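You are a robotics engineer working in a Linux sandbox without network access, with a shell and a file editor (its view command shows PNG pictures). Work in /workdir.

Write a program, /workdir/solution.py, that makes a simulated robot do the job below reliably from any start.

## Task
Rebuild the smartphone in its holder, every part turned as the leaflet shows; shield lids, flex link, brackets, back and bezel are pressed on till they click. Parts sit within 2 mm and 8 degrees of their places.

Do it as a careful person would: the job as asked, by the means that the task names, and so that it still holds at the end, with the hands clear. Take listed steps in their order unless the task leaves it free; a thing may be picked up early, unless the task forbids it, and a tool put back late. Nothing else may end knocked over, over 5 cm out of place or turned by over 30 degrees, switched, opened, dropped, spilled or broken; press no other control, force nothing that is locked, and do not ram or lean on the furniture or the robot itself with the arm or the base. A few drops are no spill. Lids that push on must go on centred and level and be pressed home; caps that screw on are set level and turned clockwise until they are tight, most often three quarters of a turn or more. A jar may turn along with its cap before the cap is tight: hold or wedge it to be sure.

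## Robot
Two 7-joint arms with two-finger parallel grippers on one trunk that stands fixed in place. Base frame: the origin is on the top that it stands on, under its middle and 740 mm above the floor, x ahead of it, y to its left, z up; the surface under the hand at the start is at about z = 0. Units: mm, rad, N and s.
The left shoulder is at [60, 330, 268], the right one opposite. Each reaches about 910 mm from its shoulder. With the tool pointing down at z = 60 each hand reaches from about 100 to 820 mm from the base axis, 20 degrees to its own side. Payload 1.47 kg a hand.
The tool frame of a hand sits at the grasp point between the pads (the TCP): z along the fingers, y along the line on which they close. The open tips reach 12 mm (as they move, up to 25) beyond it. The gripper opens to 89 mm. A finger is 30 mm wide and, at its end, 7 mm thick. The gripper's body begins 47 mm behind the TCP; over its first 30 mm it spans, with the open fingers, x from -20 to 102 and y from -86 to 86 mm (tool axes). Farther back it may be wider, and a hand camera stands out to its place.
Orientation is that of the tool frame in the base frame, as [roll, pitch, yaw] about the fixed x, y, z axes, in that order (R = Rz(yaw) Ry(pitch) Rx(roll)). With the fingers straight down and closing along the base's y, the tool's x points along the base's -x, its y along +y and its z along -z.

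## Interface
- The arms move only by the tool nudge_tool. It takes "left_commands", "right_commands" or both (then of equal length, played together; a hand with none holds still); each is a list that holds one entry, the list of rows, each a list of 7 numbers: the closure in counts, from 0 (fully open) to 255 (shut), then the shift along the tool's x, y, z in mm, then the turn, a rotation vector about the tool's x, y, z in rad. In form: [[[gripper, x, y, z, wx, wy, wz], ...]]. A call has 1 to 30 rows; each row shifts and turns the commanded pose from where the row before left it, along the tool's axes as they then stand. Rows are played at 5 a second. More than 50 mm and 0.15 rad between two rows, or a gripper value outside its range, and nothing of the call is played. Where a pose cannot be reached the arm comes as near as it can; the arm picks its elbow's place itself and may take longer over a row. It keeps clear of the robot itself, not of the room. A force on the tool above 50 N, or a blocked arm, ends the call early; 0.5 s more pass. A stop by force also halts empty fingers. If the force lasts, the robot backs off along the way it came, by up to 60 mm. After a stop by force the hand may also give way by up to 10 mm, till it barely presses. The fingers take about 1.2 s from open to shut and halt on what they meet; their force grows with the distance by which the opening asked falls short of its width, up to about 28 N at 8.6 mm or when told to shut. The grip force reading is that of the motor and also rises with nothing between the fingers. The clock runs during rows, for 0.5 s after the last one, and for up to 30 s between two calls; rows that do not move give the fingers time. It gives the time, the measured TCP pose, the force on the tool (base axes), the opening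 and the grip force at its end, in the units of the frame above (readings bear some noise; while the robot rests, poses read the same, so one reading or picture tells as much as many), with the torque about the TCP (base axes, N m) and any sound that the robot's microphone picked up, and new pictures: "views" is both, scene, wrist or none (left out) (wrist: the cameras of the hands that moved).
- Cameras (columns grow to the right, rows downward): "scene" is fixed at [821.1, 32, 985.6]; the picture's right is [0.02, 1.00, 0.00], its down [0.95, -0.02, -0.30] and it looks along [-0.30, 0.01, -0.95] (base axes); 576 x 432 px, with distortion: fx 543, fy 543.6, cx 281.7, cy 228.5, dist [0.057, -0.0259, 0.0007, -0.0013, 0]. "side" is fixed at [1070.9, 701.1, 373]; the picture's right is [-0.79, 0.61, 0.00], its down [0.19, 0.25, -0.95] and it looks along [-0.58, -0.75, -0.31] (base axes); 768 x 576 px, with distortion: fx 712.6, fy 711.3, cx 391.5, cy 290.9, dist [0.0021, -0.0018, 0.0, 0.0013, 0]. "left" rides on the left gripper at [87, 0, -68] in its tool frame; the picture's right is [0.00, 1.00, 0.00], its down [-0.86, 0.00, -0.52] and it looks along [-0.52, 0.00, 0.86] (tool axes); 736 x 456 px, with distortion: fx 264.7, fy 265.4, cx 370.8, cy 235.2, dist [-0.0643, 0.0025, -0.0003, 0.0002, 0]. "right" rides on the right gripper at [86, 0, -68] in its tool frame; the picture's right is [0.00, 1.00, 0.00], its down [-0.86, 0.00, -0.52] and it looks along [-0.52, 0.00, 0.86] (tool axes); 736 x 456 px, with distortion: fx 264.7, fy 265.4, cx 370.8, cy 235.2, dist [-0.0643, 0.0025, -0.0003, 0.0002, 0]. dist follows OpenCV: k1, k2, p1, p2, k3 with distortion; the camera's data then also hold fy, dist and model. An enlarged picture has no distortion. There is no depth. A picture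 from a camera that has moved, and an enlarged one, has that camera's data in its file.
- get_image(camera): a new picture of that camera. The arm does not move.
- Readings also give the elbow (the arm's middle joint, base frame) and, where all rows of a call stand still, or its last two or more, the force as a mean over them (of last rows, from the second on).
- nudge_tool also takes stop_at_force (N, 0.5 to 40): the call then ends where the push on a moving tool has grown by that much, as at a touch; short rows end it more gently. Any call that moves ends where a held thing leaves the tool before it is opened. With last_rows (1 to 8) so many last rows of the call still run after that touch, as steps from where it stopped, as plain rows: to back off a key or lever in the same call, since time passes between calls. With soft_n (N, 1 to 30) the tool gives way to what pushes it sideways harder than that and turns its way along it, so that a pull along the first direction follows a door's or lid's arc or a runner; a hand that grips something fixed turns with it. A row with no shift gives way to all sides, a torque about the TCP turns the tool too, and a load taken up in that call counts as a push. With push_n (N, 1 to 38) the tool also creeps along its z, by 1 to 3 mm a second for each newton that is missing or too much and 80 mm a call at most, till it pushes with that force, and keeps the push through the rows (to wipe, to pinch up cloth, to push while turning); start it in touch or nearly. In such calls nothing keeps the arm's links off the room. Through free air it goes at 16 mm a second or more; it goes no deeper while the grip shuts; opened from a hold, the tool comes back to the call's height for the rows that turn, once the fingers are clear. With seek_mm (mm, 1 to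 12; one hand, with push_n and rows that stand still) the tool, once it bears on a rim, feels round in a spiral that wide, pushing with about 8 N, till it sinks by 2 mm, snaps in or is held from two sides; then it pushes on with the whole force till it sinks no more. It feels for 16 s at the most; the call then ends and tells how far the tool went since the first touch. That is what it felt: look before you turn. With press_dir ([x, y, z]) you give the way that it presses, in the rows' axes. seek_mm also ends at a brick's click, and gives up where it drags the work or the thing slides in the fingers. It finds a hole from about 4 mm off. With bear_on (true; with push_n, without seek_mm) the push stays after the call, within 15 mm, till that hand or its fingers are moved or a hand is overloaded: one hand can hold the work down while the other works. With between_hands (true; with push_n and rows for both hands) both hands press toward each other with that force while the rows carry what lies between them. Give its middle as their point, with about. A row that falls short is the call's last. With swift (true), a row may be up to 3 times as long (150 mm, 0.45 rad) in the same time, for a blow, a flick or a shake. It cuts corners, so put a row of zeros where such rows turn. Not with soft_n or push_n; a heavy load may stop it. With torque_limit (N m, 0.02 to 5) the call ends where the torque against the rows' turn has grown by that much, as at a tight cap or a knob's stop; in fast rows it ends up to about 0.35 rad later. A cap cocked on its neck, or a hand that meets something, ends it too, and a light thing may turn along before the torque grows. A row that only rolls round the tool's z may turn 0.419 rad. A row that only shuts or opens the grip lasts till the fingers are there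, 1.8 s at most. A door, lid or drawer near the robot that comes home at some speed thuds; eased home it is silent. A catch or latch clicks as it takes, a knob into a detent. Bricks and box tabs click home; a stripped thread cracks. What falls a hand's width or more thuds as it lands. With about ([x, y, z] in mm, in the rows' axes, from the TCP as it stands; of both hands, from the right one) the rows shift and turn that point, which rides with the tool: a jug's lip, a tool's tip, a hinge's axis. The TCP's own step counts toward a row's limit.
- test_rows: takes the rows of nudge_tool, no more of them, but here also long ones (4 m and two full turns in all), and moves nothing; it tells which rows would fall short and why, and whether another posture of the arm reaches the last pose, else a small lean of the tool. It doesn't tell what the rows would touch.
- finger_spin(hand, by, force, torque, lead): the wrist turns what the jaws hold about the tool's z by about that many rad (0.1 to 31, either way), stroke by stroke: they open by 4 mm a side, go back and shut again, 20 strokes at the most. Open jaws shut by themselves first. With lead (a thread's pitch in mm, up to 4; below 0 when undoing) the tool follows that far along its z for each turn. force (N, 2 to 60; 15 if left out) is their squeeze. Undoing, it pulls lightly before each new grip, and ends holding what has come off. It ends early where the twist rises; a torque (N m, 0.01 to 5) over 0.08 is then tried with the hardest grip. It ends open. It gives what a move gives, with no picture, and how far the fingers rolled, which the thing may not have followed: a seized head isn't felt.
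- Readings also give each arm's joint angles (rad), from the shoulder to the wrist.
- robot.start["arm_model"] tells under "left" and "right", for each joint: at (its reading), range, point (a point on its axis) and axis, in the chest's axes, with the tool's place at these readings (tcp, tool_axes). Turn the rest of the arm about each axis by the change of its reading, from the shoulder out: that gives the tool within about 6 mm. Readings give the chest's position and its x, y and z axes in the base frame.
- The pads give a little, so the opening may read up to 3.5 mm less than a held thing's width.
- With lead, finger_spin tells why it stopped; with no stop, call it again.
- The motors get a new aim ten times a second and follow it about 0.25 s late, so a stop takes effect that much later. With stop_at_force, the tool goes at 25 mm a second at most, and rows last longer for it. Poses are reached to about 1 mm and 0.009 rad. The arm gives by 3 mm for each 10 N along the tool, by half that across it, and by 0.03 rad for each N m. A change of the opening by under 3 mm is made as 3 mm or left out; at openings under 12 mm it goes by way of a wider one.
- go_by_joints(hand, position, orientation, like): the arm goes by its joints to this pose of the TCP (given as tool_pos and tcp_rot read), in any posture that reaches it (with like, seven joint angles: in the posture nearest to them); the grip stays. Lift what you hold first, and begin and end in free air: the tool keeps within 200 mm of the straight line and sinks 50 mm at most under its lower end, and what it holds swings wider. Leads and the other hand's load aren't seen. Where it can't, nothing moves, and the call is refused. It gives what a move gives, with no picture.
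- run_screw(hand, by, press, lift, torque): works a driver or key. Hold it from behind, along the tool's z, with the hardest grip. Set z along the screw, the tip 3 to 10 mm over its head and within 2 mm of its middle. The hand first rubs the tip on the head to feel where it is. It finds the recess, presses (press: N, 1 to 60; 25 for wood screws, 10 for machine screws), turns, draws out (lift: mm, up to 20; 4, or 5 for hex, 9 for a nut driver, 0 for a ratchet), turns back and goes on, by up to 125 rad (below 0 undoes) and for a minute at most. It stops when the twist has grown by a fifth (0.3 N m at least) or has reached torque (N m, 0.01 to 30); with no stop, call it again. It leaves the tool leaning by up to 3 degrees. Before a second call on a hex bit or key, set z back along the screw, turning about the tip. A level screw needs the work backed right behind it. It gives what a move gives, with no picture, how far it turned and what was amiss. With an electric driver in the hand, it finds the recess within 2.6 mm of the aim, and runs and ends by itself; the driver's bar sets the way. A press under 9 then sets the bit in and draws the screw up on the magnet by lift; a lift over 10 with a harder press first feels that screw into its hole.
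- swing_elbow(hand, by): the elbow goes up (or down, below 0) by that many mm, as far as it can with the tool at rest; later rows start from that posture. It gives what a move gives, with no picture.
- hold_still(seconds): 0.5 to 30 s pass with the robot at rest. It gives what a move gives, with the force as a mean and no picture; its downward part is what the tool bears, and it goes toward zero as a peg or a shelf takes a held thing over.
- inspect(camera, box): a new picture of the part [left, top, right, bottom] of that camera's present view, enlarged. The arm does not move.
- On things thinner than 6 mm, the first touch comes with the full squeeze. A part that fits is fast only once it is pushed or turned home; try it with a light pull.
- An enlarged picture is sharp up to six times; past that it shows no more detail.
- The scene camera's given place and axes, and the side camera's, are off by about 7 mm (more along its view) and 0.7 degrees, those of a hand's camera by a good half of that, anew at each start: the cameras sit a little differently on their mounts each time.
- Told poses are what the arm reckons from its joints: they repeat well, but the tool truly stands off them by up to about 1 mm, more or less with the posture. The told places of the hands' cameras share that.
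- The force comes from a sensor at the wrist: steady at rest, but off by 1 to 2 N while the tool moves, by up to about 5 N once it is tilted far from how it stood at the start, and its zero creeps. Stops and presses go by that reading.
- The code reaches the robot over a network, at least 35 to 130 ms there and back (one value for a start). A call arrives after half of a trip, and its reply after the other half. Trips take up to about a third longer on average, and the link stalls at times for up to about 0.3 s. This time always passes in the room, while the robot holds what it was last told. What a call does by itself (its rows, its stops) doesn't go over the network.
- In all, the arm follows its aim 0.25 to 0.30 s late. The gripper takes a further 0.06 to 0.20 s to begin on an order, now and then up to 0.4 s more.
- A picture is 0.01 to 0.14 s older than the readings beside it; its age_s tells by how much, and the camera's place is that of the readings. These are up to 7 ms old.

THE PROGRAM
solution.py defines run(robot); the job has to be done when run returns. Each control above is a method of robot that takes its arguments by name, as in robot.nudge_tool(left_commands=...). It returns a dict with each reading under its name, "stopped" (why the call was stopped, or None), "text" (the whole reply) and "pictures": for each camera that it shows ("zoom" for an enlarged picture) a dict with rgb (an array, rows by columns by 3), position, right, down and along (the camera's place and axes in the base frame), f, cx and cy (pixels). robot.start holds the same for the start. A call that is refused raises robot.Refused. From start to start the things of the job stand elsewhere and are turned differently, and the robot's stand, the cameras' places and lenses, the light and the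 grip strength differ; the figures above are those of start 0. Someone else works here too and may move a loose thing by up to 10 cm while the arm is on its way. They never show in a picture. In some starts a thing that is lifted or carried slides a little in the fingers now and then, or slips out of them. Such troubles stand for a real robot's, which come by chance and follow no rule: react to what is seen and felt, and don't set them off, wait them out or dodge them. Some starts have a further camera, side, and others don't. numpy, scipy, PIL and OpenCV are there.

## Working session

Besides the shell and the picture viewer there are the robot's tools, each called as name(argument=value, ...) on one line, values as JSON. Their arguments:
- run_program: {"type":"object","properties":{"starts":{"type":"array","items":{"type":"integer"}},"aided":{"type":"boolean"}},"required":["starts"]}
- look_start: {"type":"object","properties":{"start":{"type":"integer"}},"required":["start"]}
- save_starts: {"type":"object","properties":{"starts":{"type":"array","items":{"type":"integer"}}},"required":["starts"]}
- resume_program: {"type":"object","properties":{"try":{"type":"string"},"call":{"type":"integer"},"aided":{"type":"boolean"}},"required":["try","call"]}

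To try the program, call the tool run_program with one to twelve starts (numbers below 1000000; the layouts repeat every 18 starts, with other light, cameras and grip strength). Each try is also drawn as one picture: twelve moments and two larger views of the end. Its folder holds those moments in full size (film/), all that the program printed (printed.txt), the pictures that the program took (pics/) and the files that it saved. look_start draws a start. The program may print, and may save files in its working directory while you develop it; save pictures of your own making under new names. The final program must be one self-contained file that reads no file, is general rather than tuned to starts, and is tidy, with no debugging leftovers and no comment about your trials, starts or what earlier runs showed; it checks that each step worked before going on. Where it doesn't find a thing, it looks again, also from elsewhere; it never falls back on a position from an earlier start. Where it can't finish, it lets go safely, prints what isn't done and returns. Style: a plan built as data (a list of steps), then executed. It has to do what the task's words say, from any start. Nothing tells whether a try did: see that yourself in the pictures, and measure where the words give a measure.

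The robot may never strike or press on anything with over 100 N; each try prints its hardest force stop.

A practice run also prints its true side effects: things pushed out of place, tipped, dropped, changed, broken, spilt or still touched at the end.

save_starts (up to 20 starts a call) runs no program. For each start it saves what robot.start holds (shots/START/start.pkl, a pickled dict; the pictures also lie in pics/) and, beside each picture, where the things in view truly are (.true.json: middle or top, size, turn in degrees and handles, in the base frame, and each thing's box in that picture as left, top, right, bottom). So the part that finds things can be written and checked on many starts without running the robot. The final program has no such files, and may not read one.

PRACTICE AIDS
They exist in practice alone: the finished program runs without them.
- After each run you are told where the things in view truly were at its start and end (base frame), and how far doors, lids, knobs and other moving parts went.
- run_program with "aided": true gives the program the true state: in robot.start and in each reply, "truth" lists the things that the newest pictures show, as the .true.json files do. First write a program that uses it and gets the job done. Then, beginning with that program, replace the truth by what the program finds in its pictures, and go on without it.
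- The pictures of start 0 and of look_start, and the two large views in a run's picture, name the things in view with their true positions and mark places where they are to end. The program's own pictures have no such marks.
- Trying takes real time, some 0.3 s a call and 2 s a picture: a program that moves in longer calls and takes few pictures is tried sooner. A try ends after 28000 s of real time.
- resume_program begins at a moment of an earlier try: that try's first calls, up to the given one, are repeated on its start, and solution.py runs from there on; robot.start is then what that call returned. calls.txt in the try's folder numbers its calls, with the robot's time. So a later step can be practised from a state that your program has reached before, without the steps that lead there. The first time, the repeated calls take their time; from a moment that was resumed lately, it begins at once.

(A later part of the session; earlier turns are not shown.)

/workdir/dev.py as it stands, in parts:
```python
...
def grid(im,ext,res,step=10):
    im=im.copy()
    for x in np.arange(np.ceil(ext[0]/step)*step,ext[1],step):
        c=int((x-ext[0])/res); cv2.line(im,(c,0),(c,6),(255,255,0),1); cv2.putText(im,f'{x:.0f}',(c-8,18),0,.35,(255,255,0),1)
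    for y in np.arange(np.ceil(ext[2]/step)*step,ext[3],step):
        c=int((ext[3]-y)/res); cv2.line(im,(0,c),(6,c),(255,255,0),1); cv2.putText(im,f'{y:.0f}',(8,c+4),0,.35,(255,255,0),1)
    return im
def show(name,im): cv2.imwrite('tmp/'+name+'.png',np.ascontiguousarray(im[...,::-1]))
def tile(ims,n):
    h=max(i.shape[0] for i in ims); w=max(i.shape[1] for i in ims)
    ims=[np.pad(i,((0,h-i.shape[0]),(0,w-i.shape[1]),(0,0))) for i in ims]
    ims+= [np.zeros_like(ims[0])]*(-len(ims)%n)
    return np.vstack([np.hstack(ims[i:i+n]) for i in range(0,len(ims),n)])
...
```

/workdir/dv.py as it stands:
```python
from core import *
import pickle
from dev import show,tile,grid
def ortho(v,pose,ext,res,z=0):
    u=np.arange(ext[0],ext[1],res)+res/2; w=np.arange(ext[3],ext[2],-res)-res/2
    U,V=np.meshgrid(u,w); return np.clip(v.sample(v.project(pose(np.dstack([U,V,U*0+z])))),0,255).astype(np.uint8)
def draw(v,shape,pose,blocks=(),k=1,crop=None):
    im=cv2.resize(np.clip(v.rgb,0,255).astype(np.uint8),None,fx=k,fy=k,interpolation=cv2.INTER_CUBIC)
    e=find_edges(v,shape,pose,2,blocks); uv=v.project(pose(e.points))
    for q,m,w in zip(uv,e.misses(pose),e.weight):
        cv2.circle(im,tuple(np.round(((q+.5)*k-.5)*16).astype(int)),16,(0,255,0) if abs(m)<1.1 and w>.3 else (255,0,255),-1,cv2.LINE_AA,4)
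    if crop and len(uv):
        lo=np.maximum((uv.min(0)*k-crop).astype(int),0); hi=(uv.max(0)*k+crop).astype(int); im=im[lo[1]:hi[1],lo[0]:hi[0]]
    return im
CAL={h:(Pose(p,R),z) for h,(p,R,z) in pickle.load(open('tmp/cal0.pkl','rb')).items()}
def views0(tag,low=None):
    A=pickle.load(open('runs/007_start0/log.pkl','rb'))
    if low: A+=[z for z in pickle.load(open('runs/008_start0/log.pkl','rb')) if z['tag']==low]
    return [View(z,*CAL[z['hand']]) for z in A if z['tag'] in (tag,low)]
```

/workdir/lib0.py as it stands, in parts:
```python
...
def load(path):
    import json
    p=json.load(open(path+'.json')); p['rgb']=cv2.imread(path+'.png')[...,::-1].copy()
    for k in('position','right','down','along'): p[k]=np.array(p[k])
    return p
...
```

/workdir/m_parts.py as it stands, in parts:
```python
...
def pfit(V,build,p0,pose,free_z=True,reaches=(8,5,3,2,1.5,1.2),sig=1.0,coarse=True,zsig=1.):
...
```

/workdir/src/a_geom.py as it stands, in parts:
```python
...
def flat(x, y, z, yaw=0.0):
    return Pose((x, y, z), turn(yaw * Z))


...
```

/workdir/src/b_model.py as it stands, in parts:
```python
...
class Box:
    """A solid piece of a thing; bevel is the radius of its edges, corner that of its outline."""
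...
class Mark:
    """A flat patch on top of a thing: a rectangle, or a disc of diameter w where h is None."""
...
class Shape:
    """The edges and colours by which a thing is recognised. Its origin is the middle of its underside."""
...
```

View /workdir/tmp/a.png

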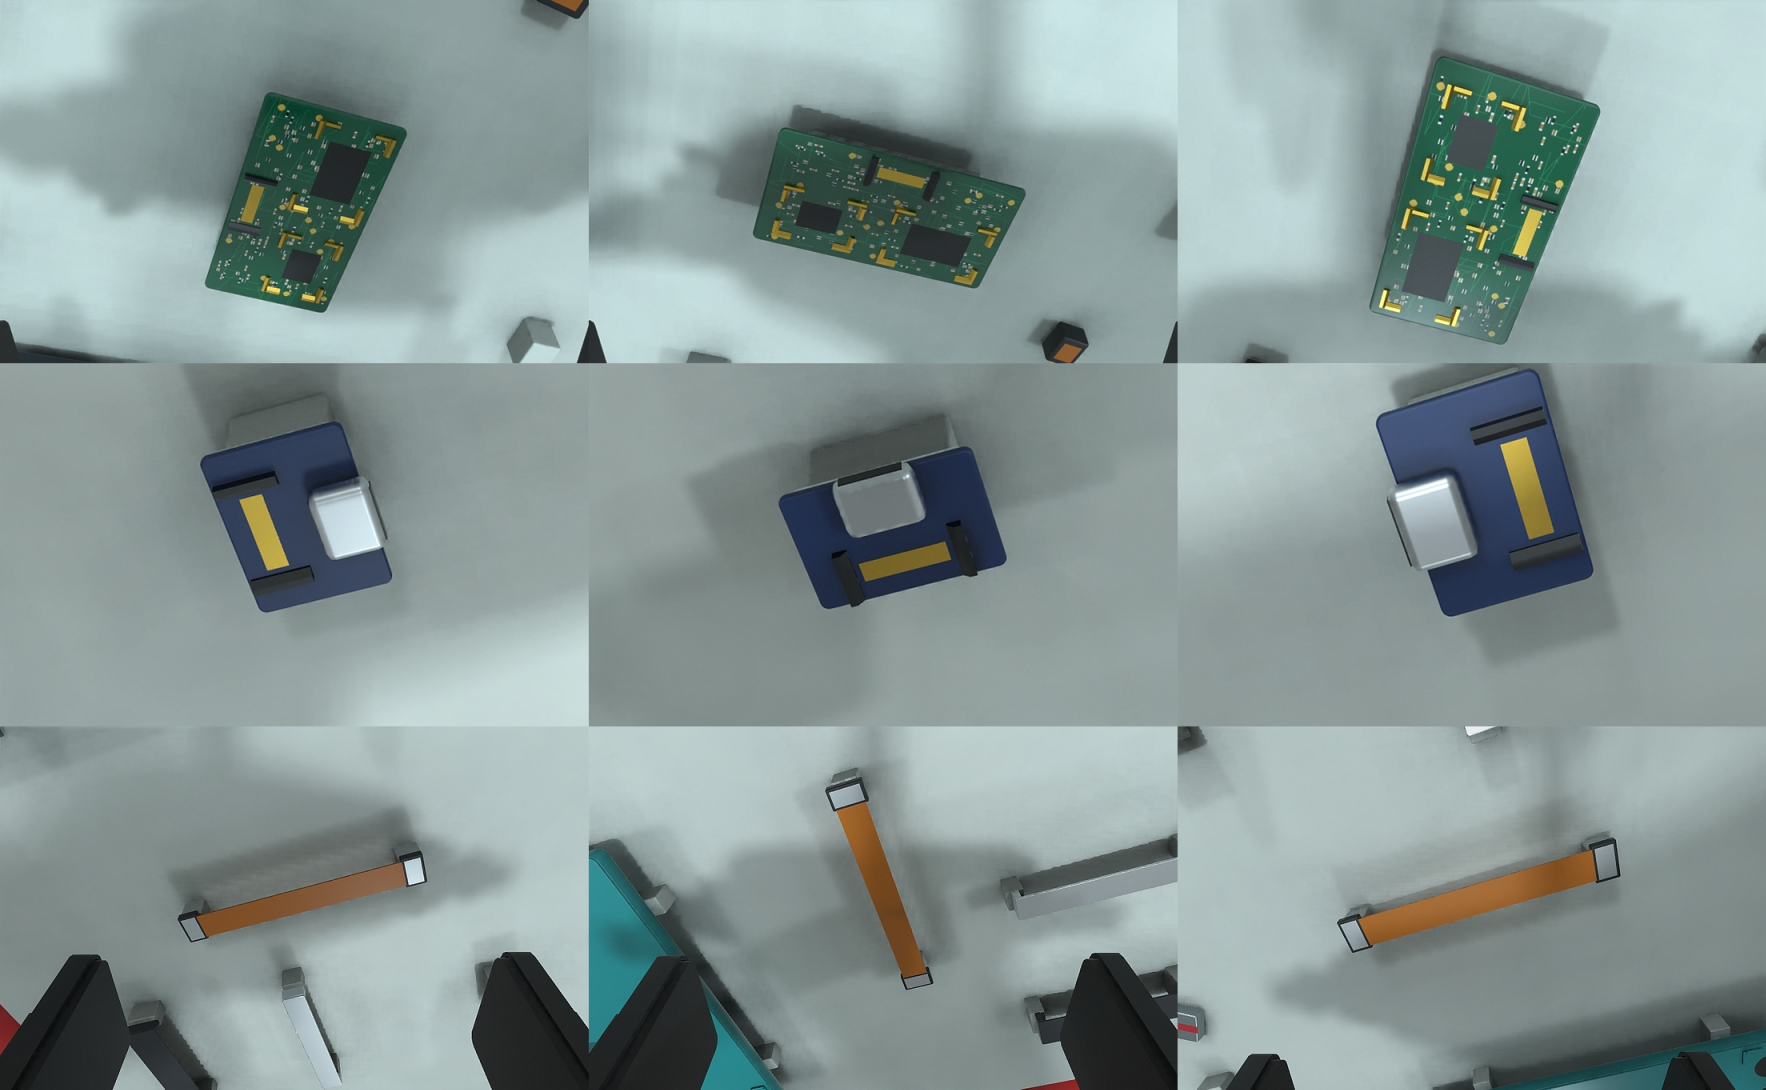

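View /workdir/tmp/b.png

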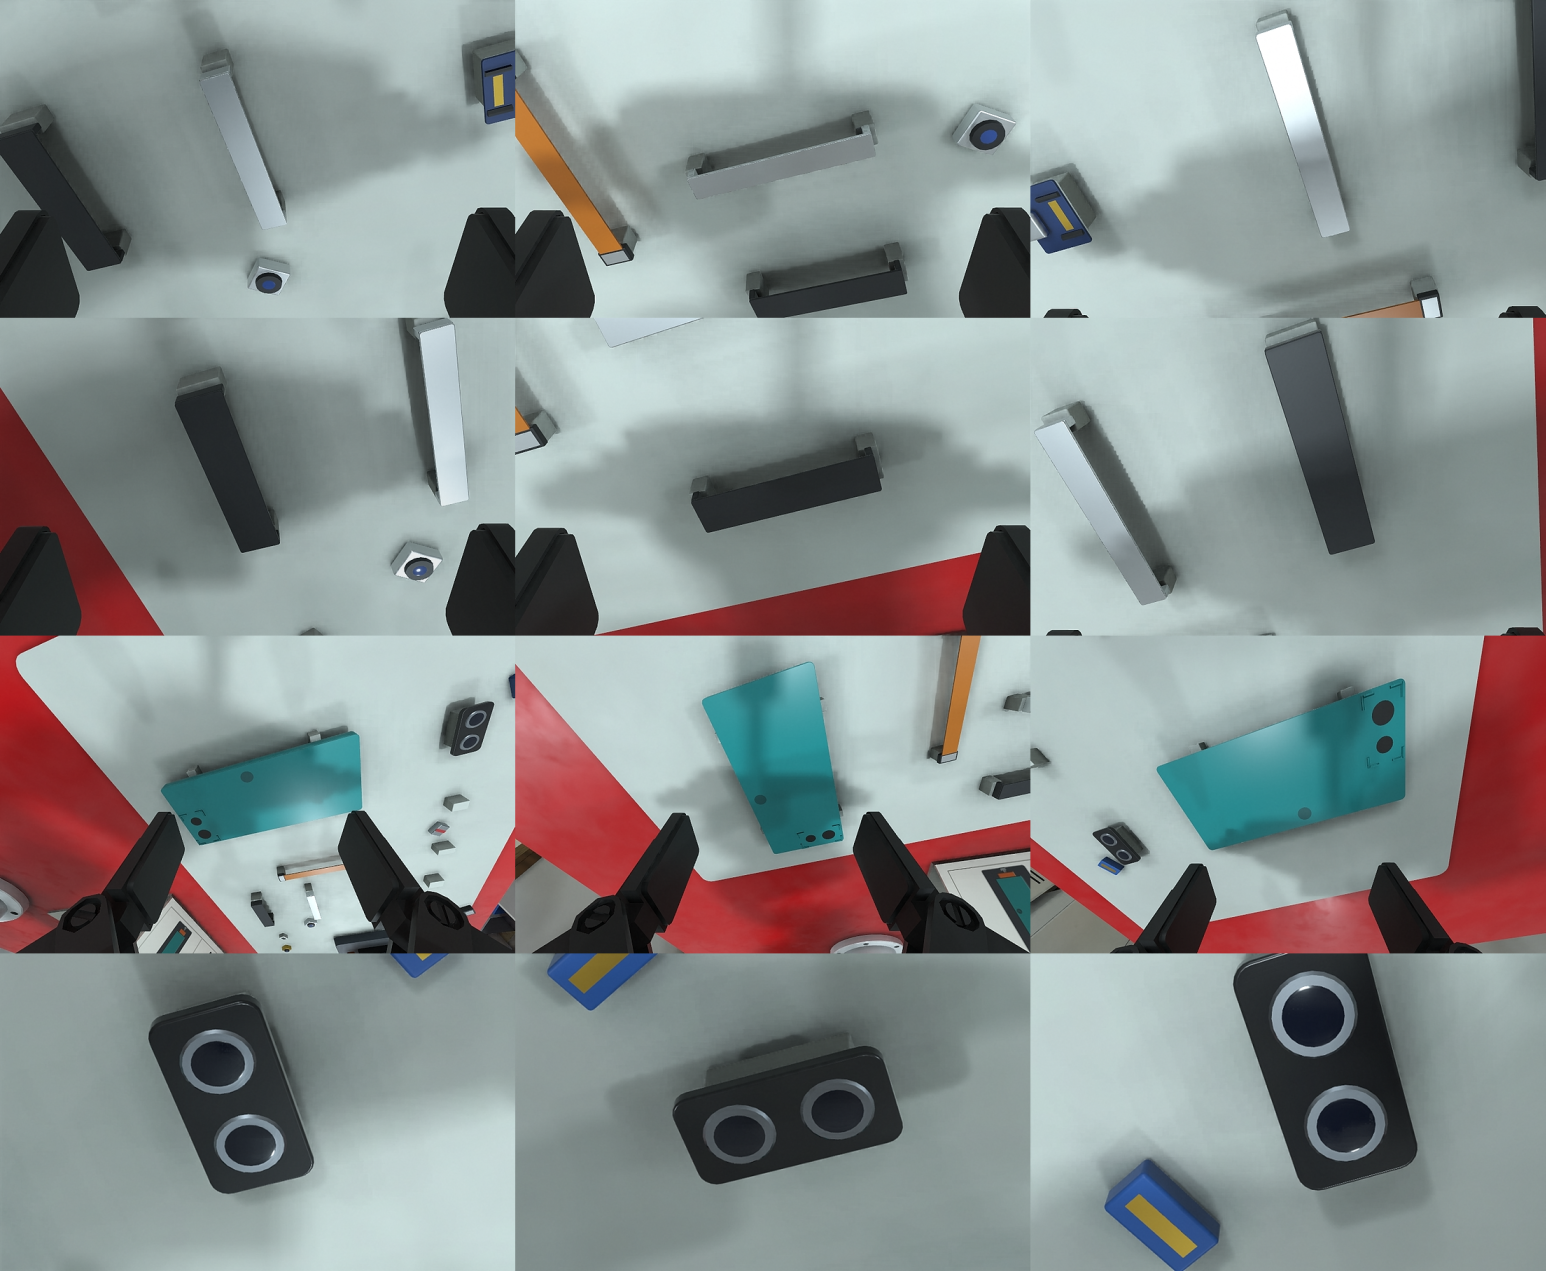

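```bash
cd /workdir && cat > t1.py <<'E'
from dv import *
A=pickle.load(open('runs/008_start0/log.pkl','rb'))
print([(i,z['tag'],z['hand'],z['rgb'].shape) for i,z in enumerate(A)])
show('a',cv2.resize(tile([z['rgb'] for z in A[:15]],3),None,fx=.8,fy=.8,interpolation=cv2.INTER_AREA))
B=pickle.load(open('runs/006_start0/log.pkl','rb'))
F=flat(576.6,8.9,30.4,np.radians(93.6))
print([(i,z['P'].round(),z['box']) for i,z in enumerate(B)][:7])
show('b',cv2.resize(tile([z['rgb'] for z in B[:6]],2),None,fx=1,fy=1,interpolation=cv2.INTER_AREA))
E
python t1.py
```

```text
[(0, 'back', 'left', (454, 736, 3)), (1, 'back', 'left', (454, 736, 3)), (2, 'back', 'left', (454, 736, 3)), (3, 'back', 'left', (454, 736, 3)), (4, 'flex', 'left', (454, 736, 3)), (5, 'silver', 'left', (454, 736, 3)), (6, 'black', 'left', (454, 736, 3)), (7, 'silver', 'left', (454, 736, 3)), (8, 'black', 'left', (454, 736, 3)), (9, 'bezel', 'left', (454, 736, 3)), (10, 'charge', 'left', (454, 736, 3)), (11, 'frame', 'left', (454, 736, 3)), (12, 'frame', 'left', (454, 736, 3)), (13, 'frame', 'left', (454, 736, 3)), (14, 'board', 'left', (454, 736, 3)), (15, 'finger', 'left', (454, 736, 3)), (16, 'own', 'right', (454, 736, 3)), (17, 'finger', 'left', (454, 736, 3)), (18, 'own', 'right', (454, 736, 3)), (19, 'finger', 'left', (454, 736, 3)), (20, 'own', 'right', (454, 736, 3)), (21, 'finger', 'left', (454, 736, 3)), (22, 'own', 'right', (454, 736, 3)), (23, 'finger', 'left', (454, 736, 3)), (24, 'own', 'right', (454, 736, 3)), (25, 'finger', 'left', (454, 736, 3)), (26, 'own', 'right', (454, 736, 3)), (27, 'finger', 'left', (454, 736, 3)), (28, 'own', 'right', (454, 736, 3))]
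[(0, array([576.,   9.,  26.]), [np.float64(128.97806391800162), np.float64(70.49444511114766), np.float64(613.188590233791), np.float64(370.4944451111477)]), (1, array([631.,  13.,  26.]), [np.float64(250.0026224436787), np.float64(225.98277853805223), np.float64(492.10788560157346), np.float64(375.98277853805223)]), (2, array([576.,   9.,  26.]), [np.float64(250.030695496949), np.float64(145.49444511114766), np.float64(492.13595865484376), np.float64(295.4944451111477)]), (3, array([521.,   5.,  26.]), [np.float64(250.08615471346073), np.float64(23.103237466290608), np.float64(492.1914178713555), np.float64(173.1032374662906)]), (4, array([576.,   9.,  26.]), [np.float64(128.23662749035174), np.float64(49.34936437423363), np.float64(612.4471538061412), np.float64(349.34936437423363)]), (5, array([576.,   9.,  26.]), [np.float64(210.78916819500287), np.float64(99.9370516193446), np.float64(533.5961857388626), np.float64(299.93705161934463)]), (6, array([576.,   9.,  26.]), [np.float64(128.92363987404678), np.float64(71.25319654784889), np.float64(613.1341661898363), np.float64(371.2531965478489)])]
```

View /workdir/tmp/a.png

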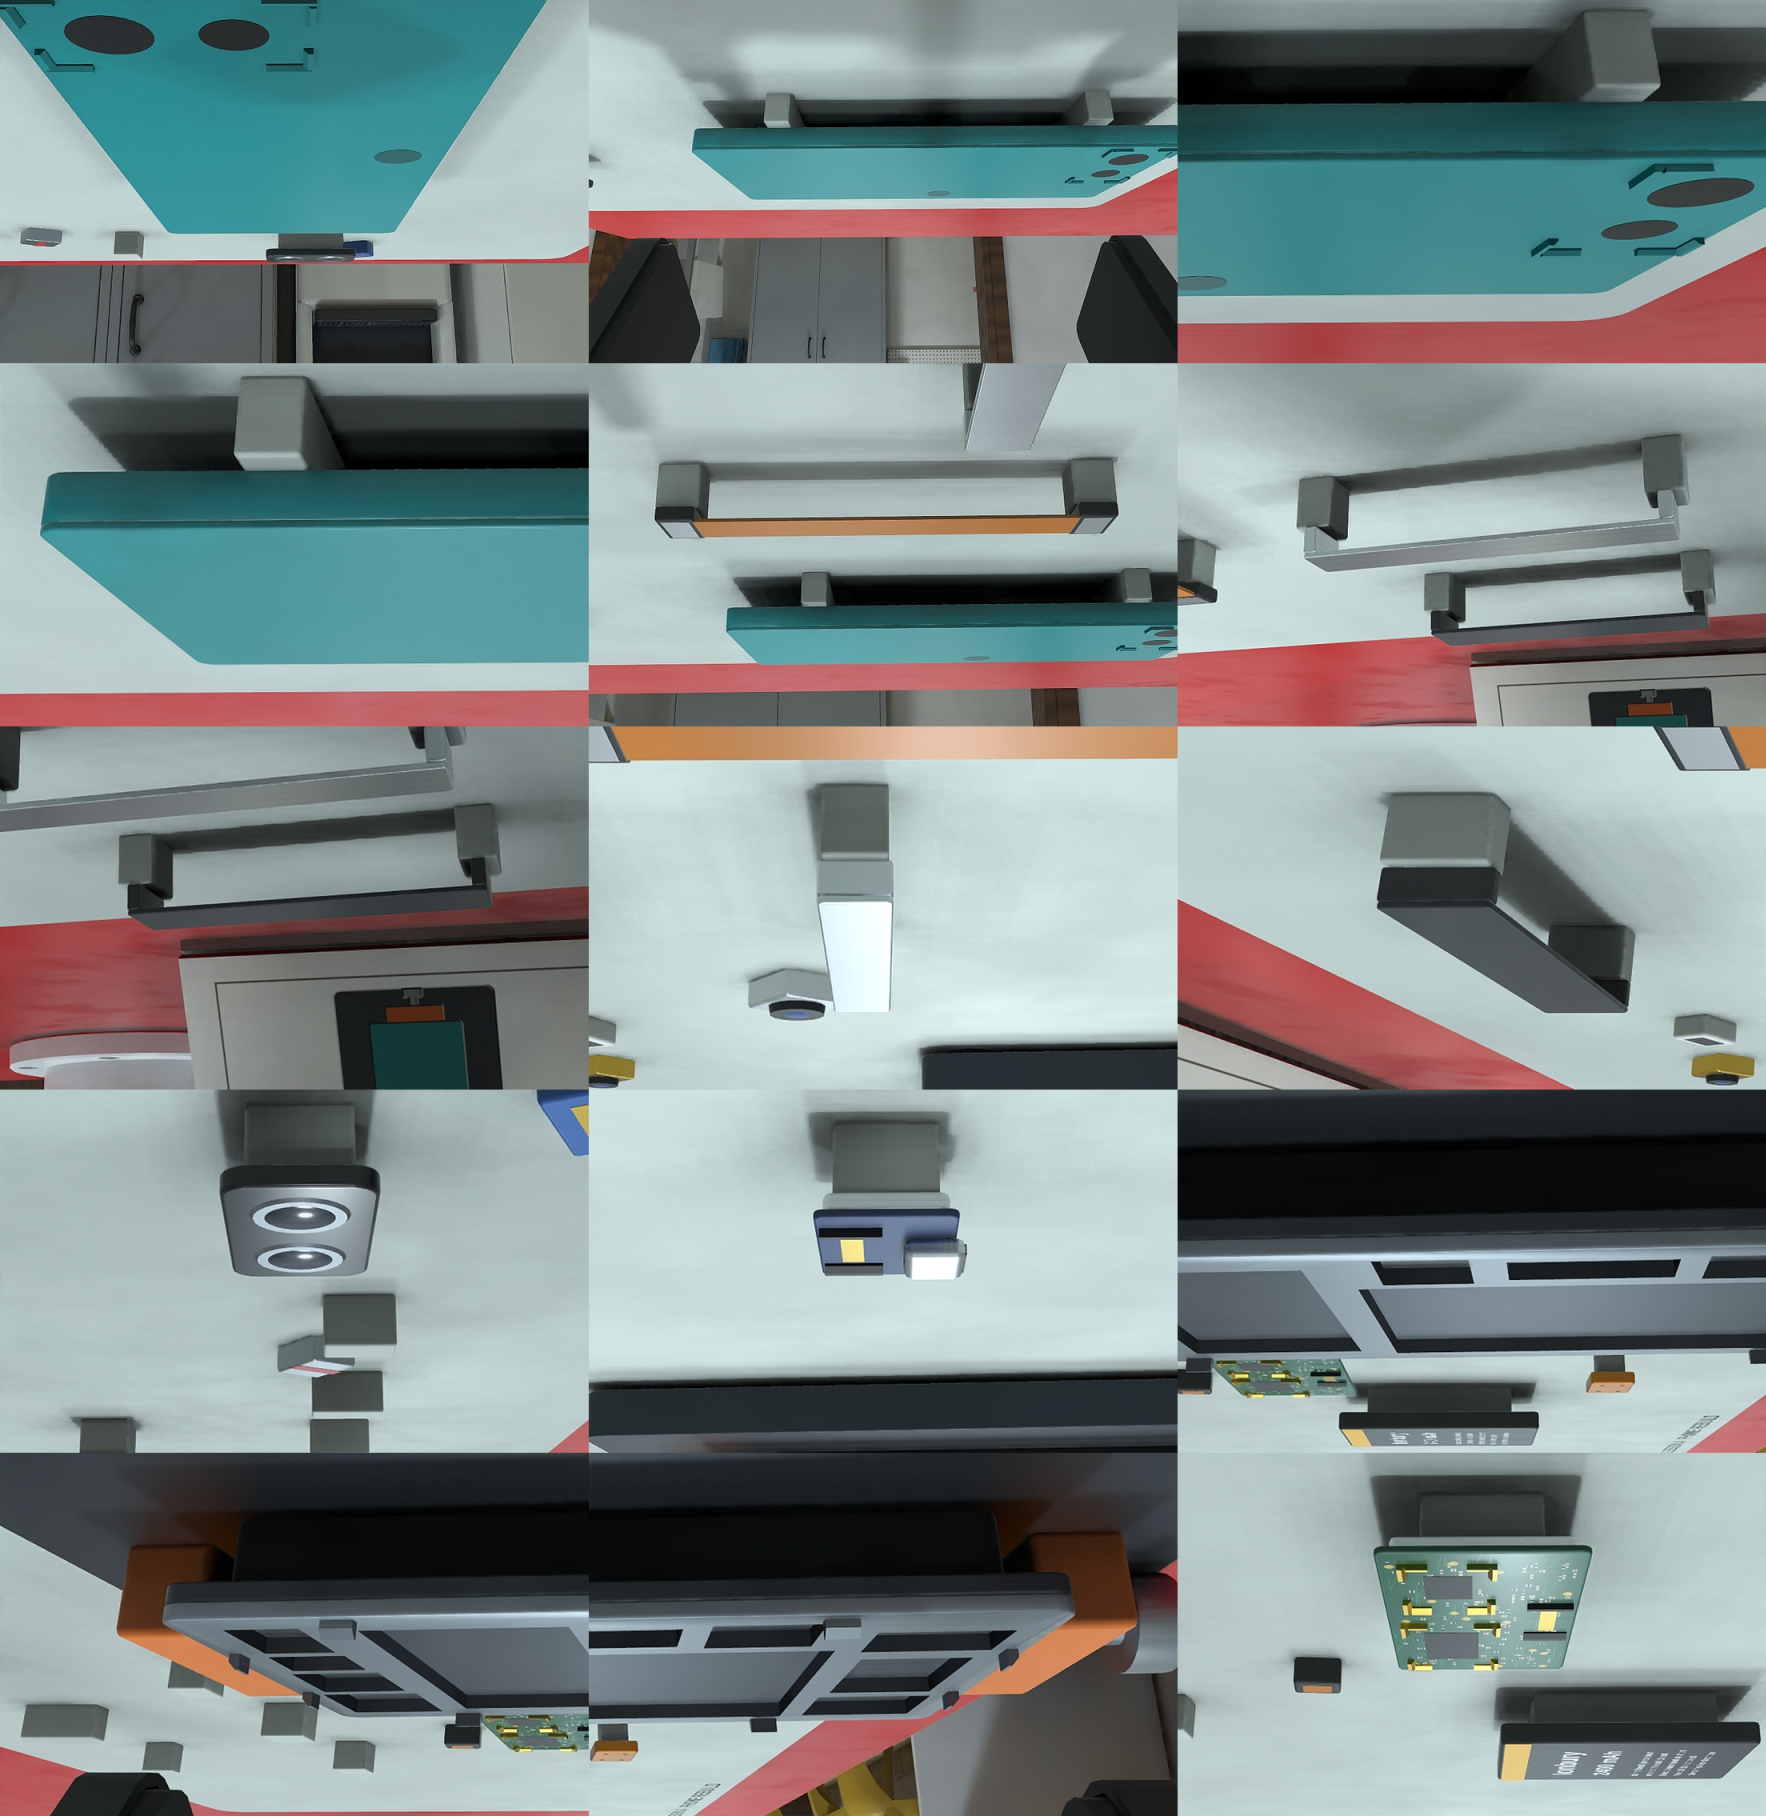

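View /workdir/tmp/b.png

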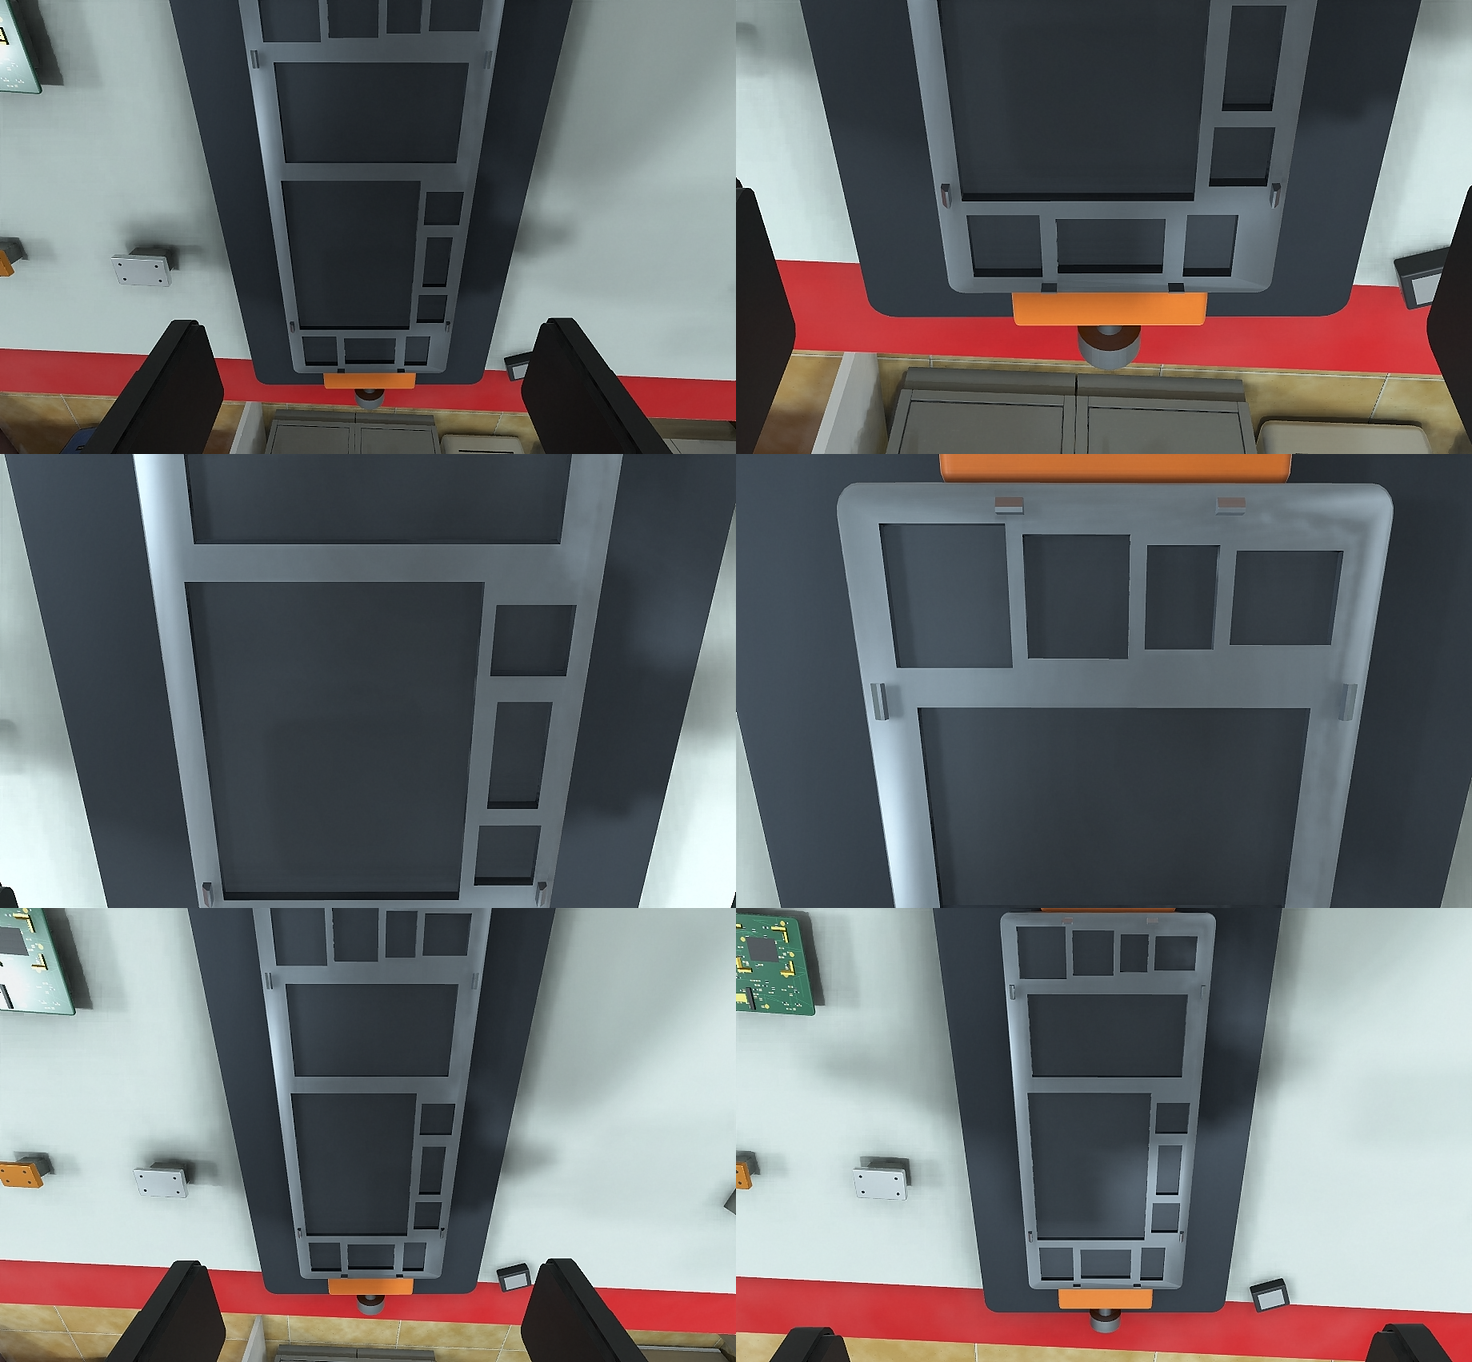

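```bash
cd /workdir && ls runs/005_start0/ runs/004_start0 runs/003_start0 | head -80; python -c "
import cv2
for i in (7,8,9):
    im=cv2.imread(f'runs/005_start0/panel_{i}.png'); print(im.shape)
ims=[cv2.imread(f'runs/005_start0/panel_{i}.png') for i in (7,8,9)]
import numpy as np
cv2.imwrite('tmp/a.png',np.hstack([cv2.resize(i[90:390,170:460],None,fx=2.2,fy=2.2,interpolation=cv2.INTER_CUBIC) for i in ims]))
"
```

```text
runs/003_start0:
calls.txt
film
film.png
pics
printed.txt
solution.py

runs/004_start0:
calls.txt
film
film.png
pics
printed.txt
solution.py

runs/005_start0/:
calls.txt
film
film.png
panel_1.png
panel_10.png
panel_11.png
panel_12.png
panel_2.png
panel_3.png
panel_4.png
panel_5.png
panel_6.png
panel_7.png
panel_8.png
panel_9.png
pics
printed.txt
solution.py
(454, 736, 3)
(454, 736, 3)
(454, 736, 3)
```

View /workdir/tmp/a.png

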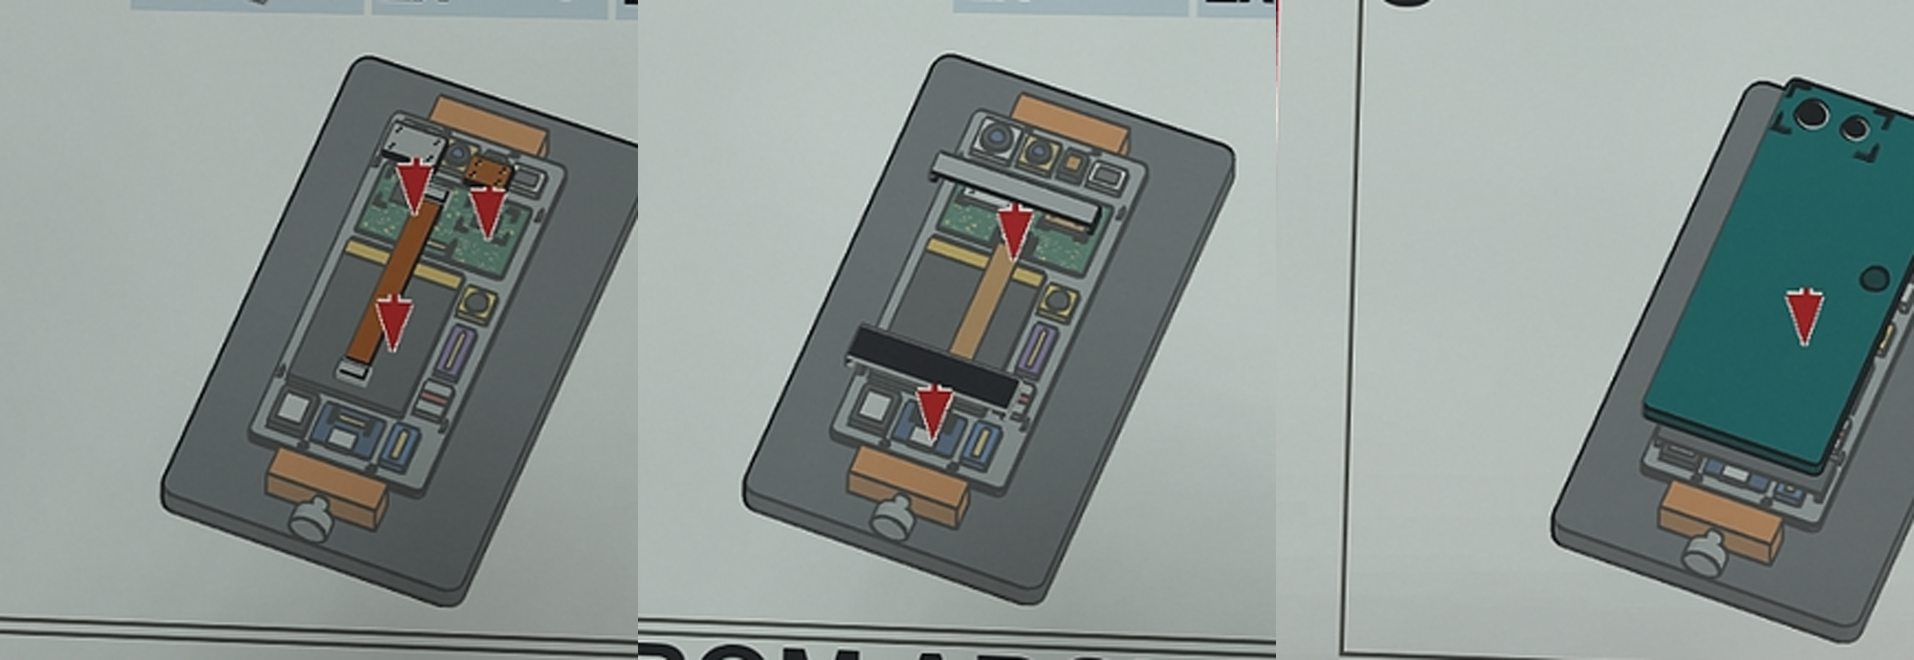

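```bash
cd /workdir && cat > m_parts2.py <<'E'
from m_parts import *
r=np.radians; ims=[]
def P(n): print(n,end=' ')
P('board'); ims+=pfit(views0('green main board','board'),lambda w,h,z,t,c1,c1y,w1,h1,c2,w2,h2,py,pw,ph,cz,pz:Shape(Box(0,0,w,h,z-t,z,bevel=.3,corner=1.5),Mark(-c1,c1y,w1,h1,z+cz),Mark(c2,c1y,w2,h2,z+cz),Mark(0,py,pw,ph,z+pz)),dict(w=54,h=30,z=3.3,t=1,c1=13.5,c1y=5,w1=14,h1=9,c2=13.5,w2=9,h2=7,py=-10.5,pw=10,ph=2.6,cz=.1,pz=.1),flat(530,-120,13,r(90)))
P('charge'); ims+=pfit(views0('blue charging board','charge'),lambda w,h,z,t,py,pw,ph,pz,uy,uw,uh,uz:Shape(Box(0,0,w,h,z-t,z,bevel=.3,corner=1.),Mark(0,py,pw,ph,z+pz),Box(0,uy,uw,uh,z,uz,bevel=.9)),dict(w=22,h=16,z=3.3,t=1,py=4,pw=10,ph=2.6,pz=.1,uy=-5.3,uw=9,uh=7,uz=6),flat(546,190,13,r(90)))
P('battery'); ims+=pfit(views0('smartphone battery'),lambda w,h,H,sy,sw,sh,b:Shape(Box(0,0,w,h,0,H,bevel=b),Mark(0,sy,sw,sh,H)),dict(w=42,h=60,H=5,sy=26.7,sw=42,sh=6,b=.8),flat(565,-220,13,r(90)))
P('flex'); ims+=pfit(views0('main flex link','flex'),lambda e,w,h,H,mw,mh,sw,sz:Shape(*[Box(0,s*e,w,h,0,H,bevel=.4) for s in(-1,1)],*[Mark(0,s*e,mw,mh,H) for s in (-1,1)],Mark(0,0,sw,68,sz,sides='+x-x')),dict(e=38.3,w=11,h=7,H=3,mw=9,mh=5,sw=9,sz=2.8),flat(480,260,13,r(90)))
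for tag,x,y,h in (('silver',470,190,9),('black',404,190,14)):
    P(tag); ims+=pfit(views0(tag,tag)[:5],lambda w,h,H,t,l:Shape(Box(0,0,w,h,H-t,H,bevel=.2),*[Box(s*(w-l)/2,0,l,h,0,H-t,bevel=.2) for s in(-1,1)]),dict(w=59.4,h=h,H=5.8,t=1,l=2),flat(x,y,13,r(90)))
show('a',cv2.resize(tile([i[:454,:500] for i in ims],6),None,fx=.62,fy=.62,interpolation=cv2.INTER_AREA))
E
time python m_parts2.py
```

```text
board [ 528.91 -120.8    13.28] 90.12 {'w': 54.03, 'h': 30.02, 'z': 3.24, 't': 1.05, 'c1': 12.98, 'c1y': 5.0, 'w1': 14.1, 'h1': 9.09, 'c2': 14.05, 'w2': 9.14, 'h2': 7.09, 'py': -10.53, 'pw': 10.16, 'ph': 2.63, 'cz': 0.07, 'pz': 0.09} med 
charge [545.21 189.78  13.61] 89.82 {'w': 21.94, 'h': 15.96, 'z': 3.33, 't': 1.13, 'py': 3.99, 'pw': 10.09, 'ph': 2.59, 'pz': 0.06, 'uy': -5.53, 'uw': 8.81, 'uh': 6.76, 'uz': 6.02} med 
battery [ 564.11 -220.79   13.26] 90.08 {'w': 41.55, 'h': 59.69, 'H': 5.4, 'sy': 26.32, 'sw': 42.09, 'sh': 6.76, 'b': 0.51} med 
flex [480.12 259.97  13.38] 89.78 {'e': 38.59, 'w': 10.85, 'h': 6.17, 'H': 2.96, 'mw': 9.12, 'mh': 5.78, 'sw': 9.11, 'sz': 2.86} med 
silver [472.57 189.02  12.63] 89.81 {'w': 59.68, 'h': 6.02, 'H': 5.74, 't': 1.51, 'l': 2.05} med 
black [400.2  189.99  13.51] 89.88 {'w': 59.44, 'h': 13.98, 'H': 5.24, 't': 0.9, 'l': 2.21} med 
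real	0m4.365s
user	0m3.708s
sys	0m0.473s
```

View /workdir/tmp/a.png

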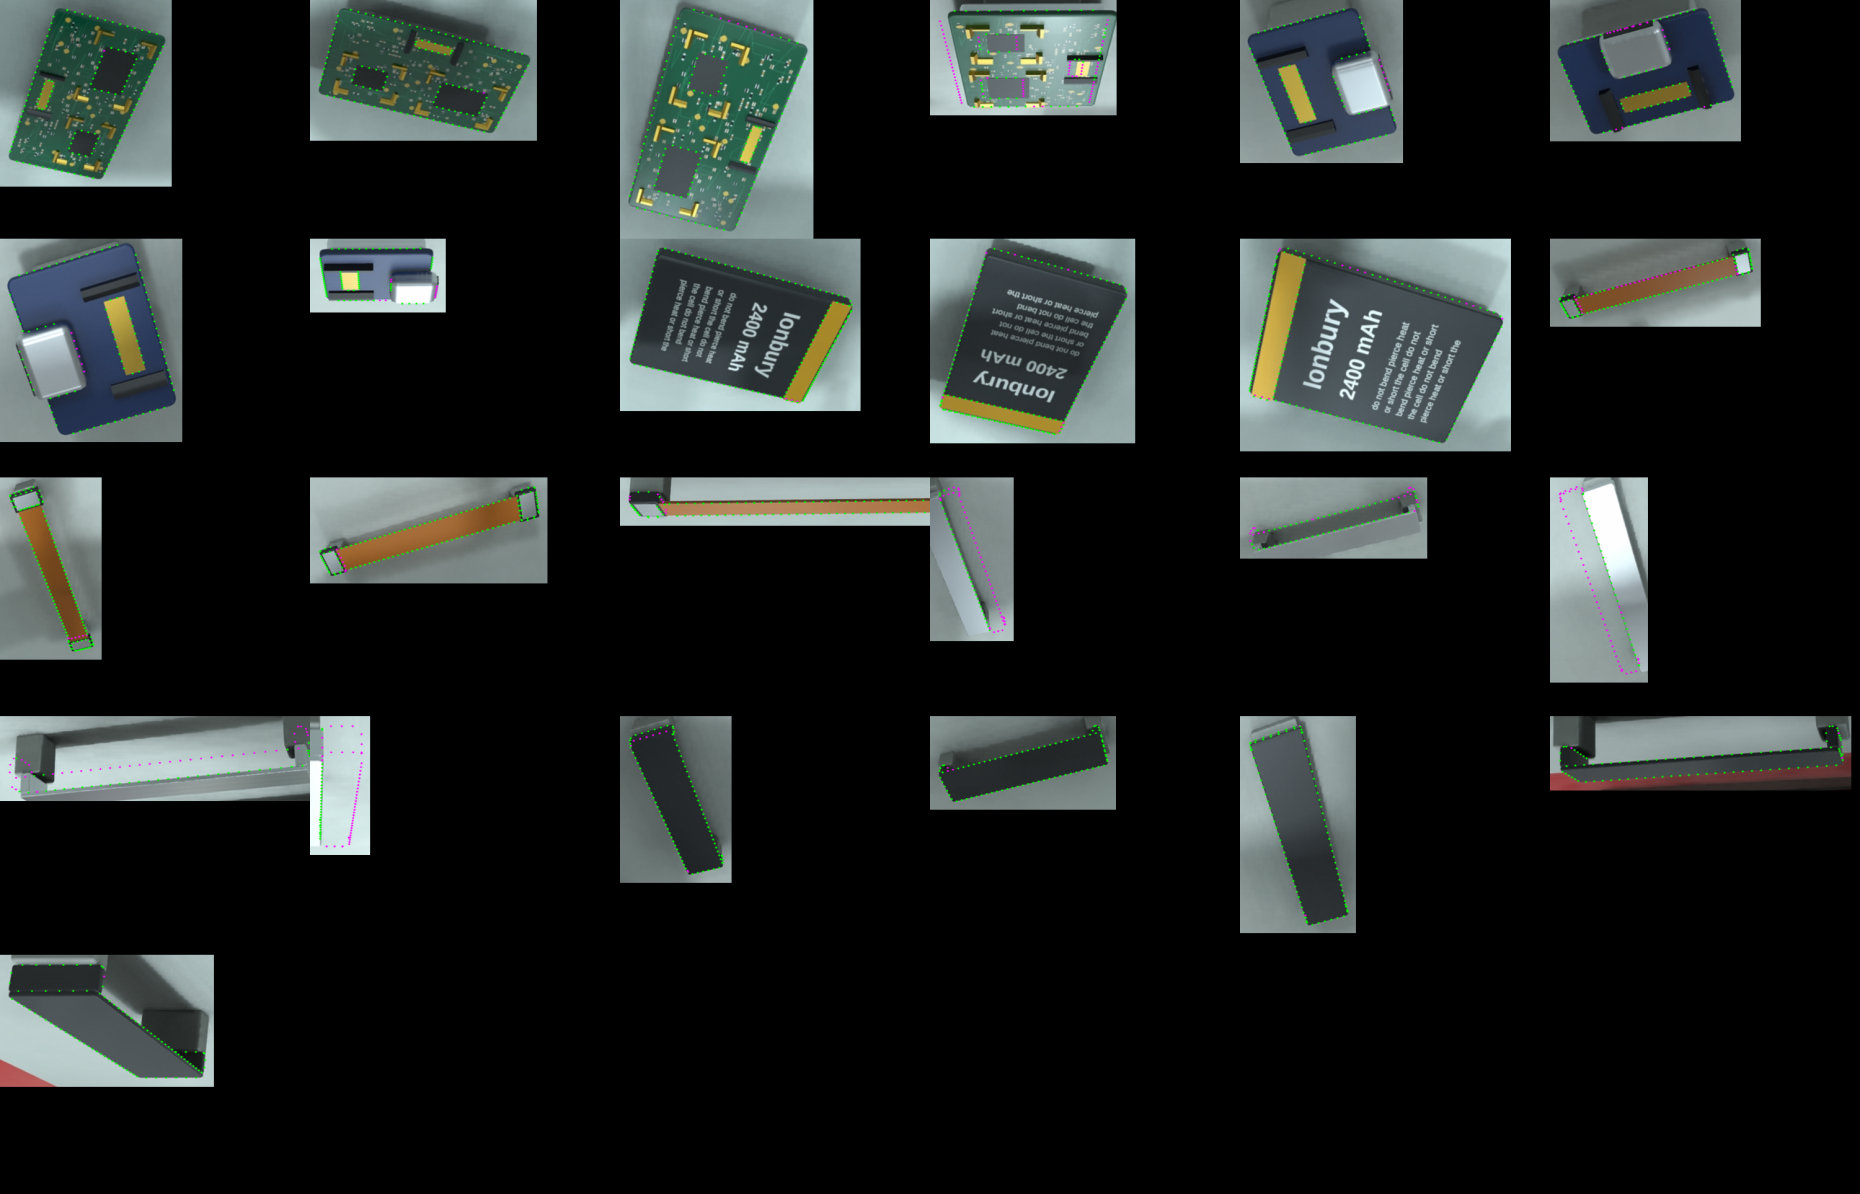

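```bash
cd /workdir && cat > m_parts3.py <<'E'
from m_parts import *
r=np.radians; ims=[]
def P(n): print(n,end=' ')
for tag,x,y,h in (('silver',465,190,9),):
    P(tag); ims+=pfit(views0(tag,tag)[:5],lambda w,h,H,t,l:Shape(Box(0,0,w,h,H-t,H,bevel=.2),*[Box(s*(w-l)/2,0,l,h,0,H-t,bevel=.2) for s in(-1,1)]),dict(w=59.4,h=h,H=5.4,t=1,l=2),flat(x,y,13.4,r(90)))
P('bezel'); ims+=pfit(views0('bezel','bezel'),lambda w,h,H,e,d1,d2,z1,z2:Shape(Box(0,0,w,h,0,H,bevel=.5,corner=3),*[Mark(s*e,0,d,None,z) for s in(-1,1) for d,z in((d1,z1),(d2,z2))]),dict(w=33,h=17,H=3,e=7.75,d1=11,d2=8,z1=3.4,z2=3.6),flat(595,380,13.4,r(90)))
V=views0('back','back')
show('b',tile([grid(ortho(v,flat(465,370,19.5,r(90)),(-45,45,-80,80),.2),(-45,45,-80,80),.2) for v in V[:3]],3))
P('back'); ims+=pfit(V,lambda w,h,H,x1,x2,y1,d1,d2,x3,y3,d3:Shape(Box(0,0,w,h,0,H,bevel=.5,corner=2),Mark(x1,y1,d1,None,H),Mark(x2,y1,d2,None,H),Mark(x3,y3,d3,None,H)),dict(w=64,h=140,H=6.3,x1=-20,x2=-4.5,y1=59.5,d1=11,d2=9,x3=23,y3=6.5,d3=9),flat(465,370,13.4,r(90)))
show('a',cv2.resize(tile([i[:454,:600] for i in ims],4),None,fx=.7,fy=.7,interpolation=cv2.INTER_AREA))
E
time python m_parts3.py
```

```text
silver [465.2 189.9  13.5] 89.81 {'w': 59.25, 'h': 8.53, 'H': 5.65, 't': 1.07, 'l': 1.81} med 
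bezel [595.02 380.03  13.49] 89.84 {'w': 32.91, 'h': 16.97, 'H': 2.61, 'e': 7.75, 'd1': 11.12, 'd2': 7.82, 'z1': 2.5, 'z2': 3.01} med 
back [462.93 370.04  13.19] 89.78 {'w': 64.05, 'h': 141.56, 'H': 6.63, 'x1': -20.4, 'x2': -5.24, 'y1': 58.19, 'd1': 9.83, 'd2': 8.96, 'x3': 23.73, 'y3': 5.49, 'd3': 8.53} med 
real	0m2.534s
user	0m2.945s
sys	0m0.235s
```

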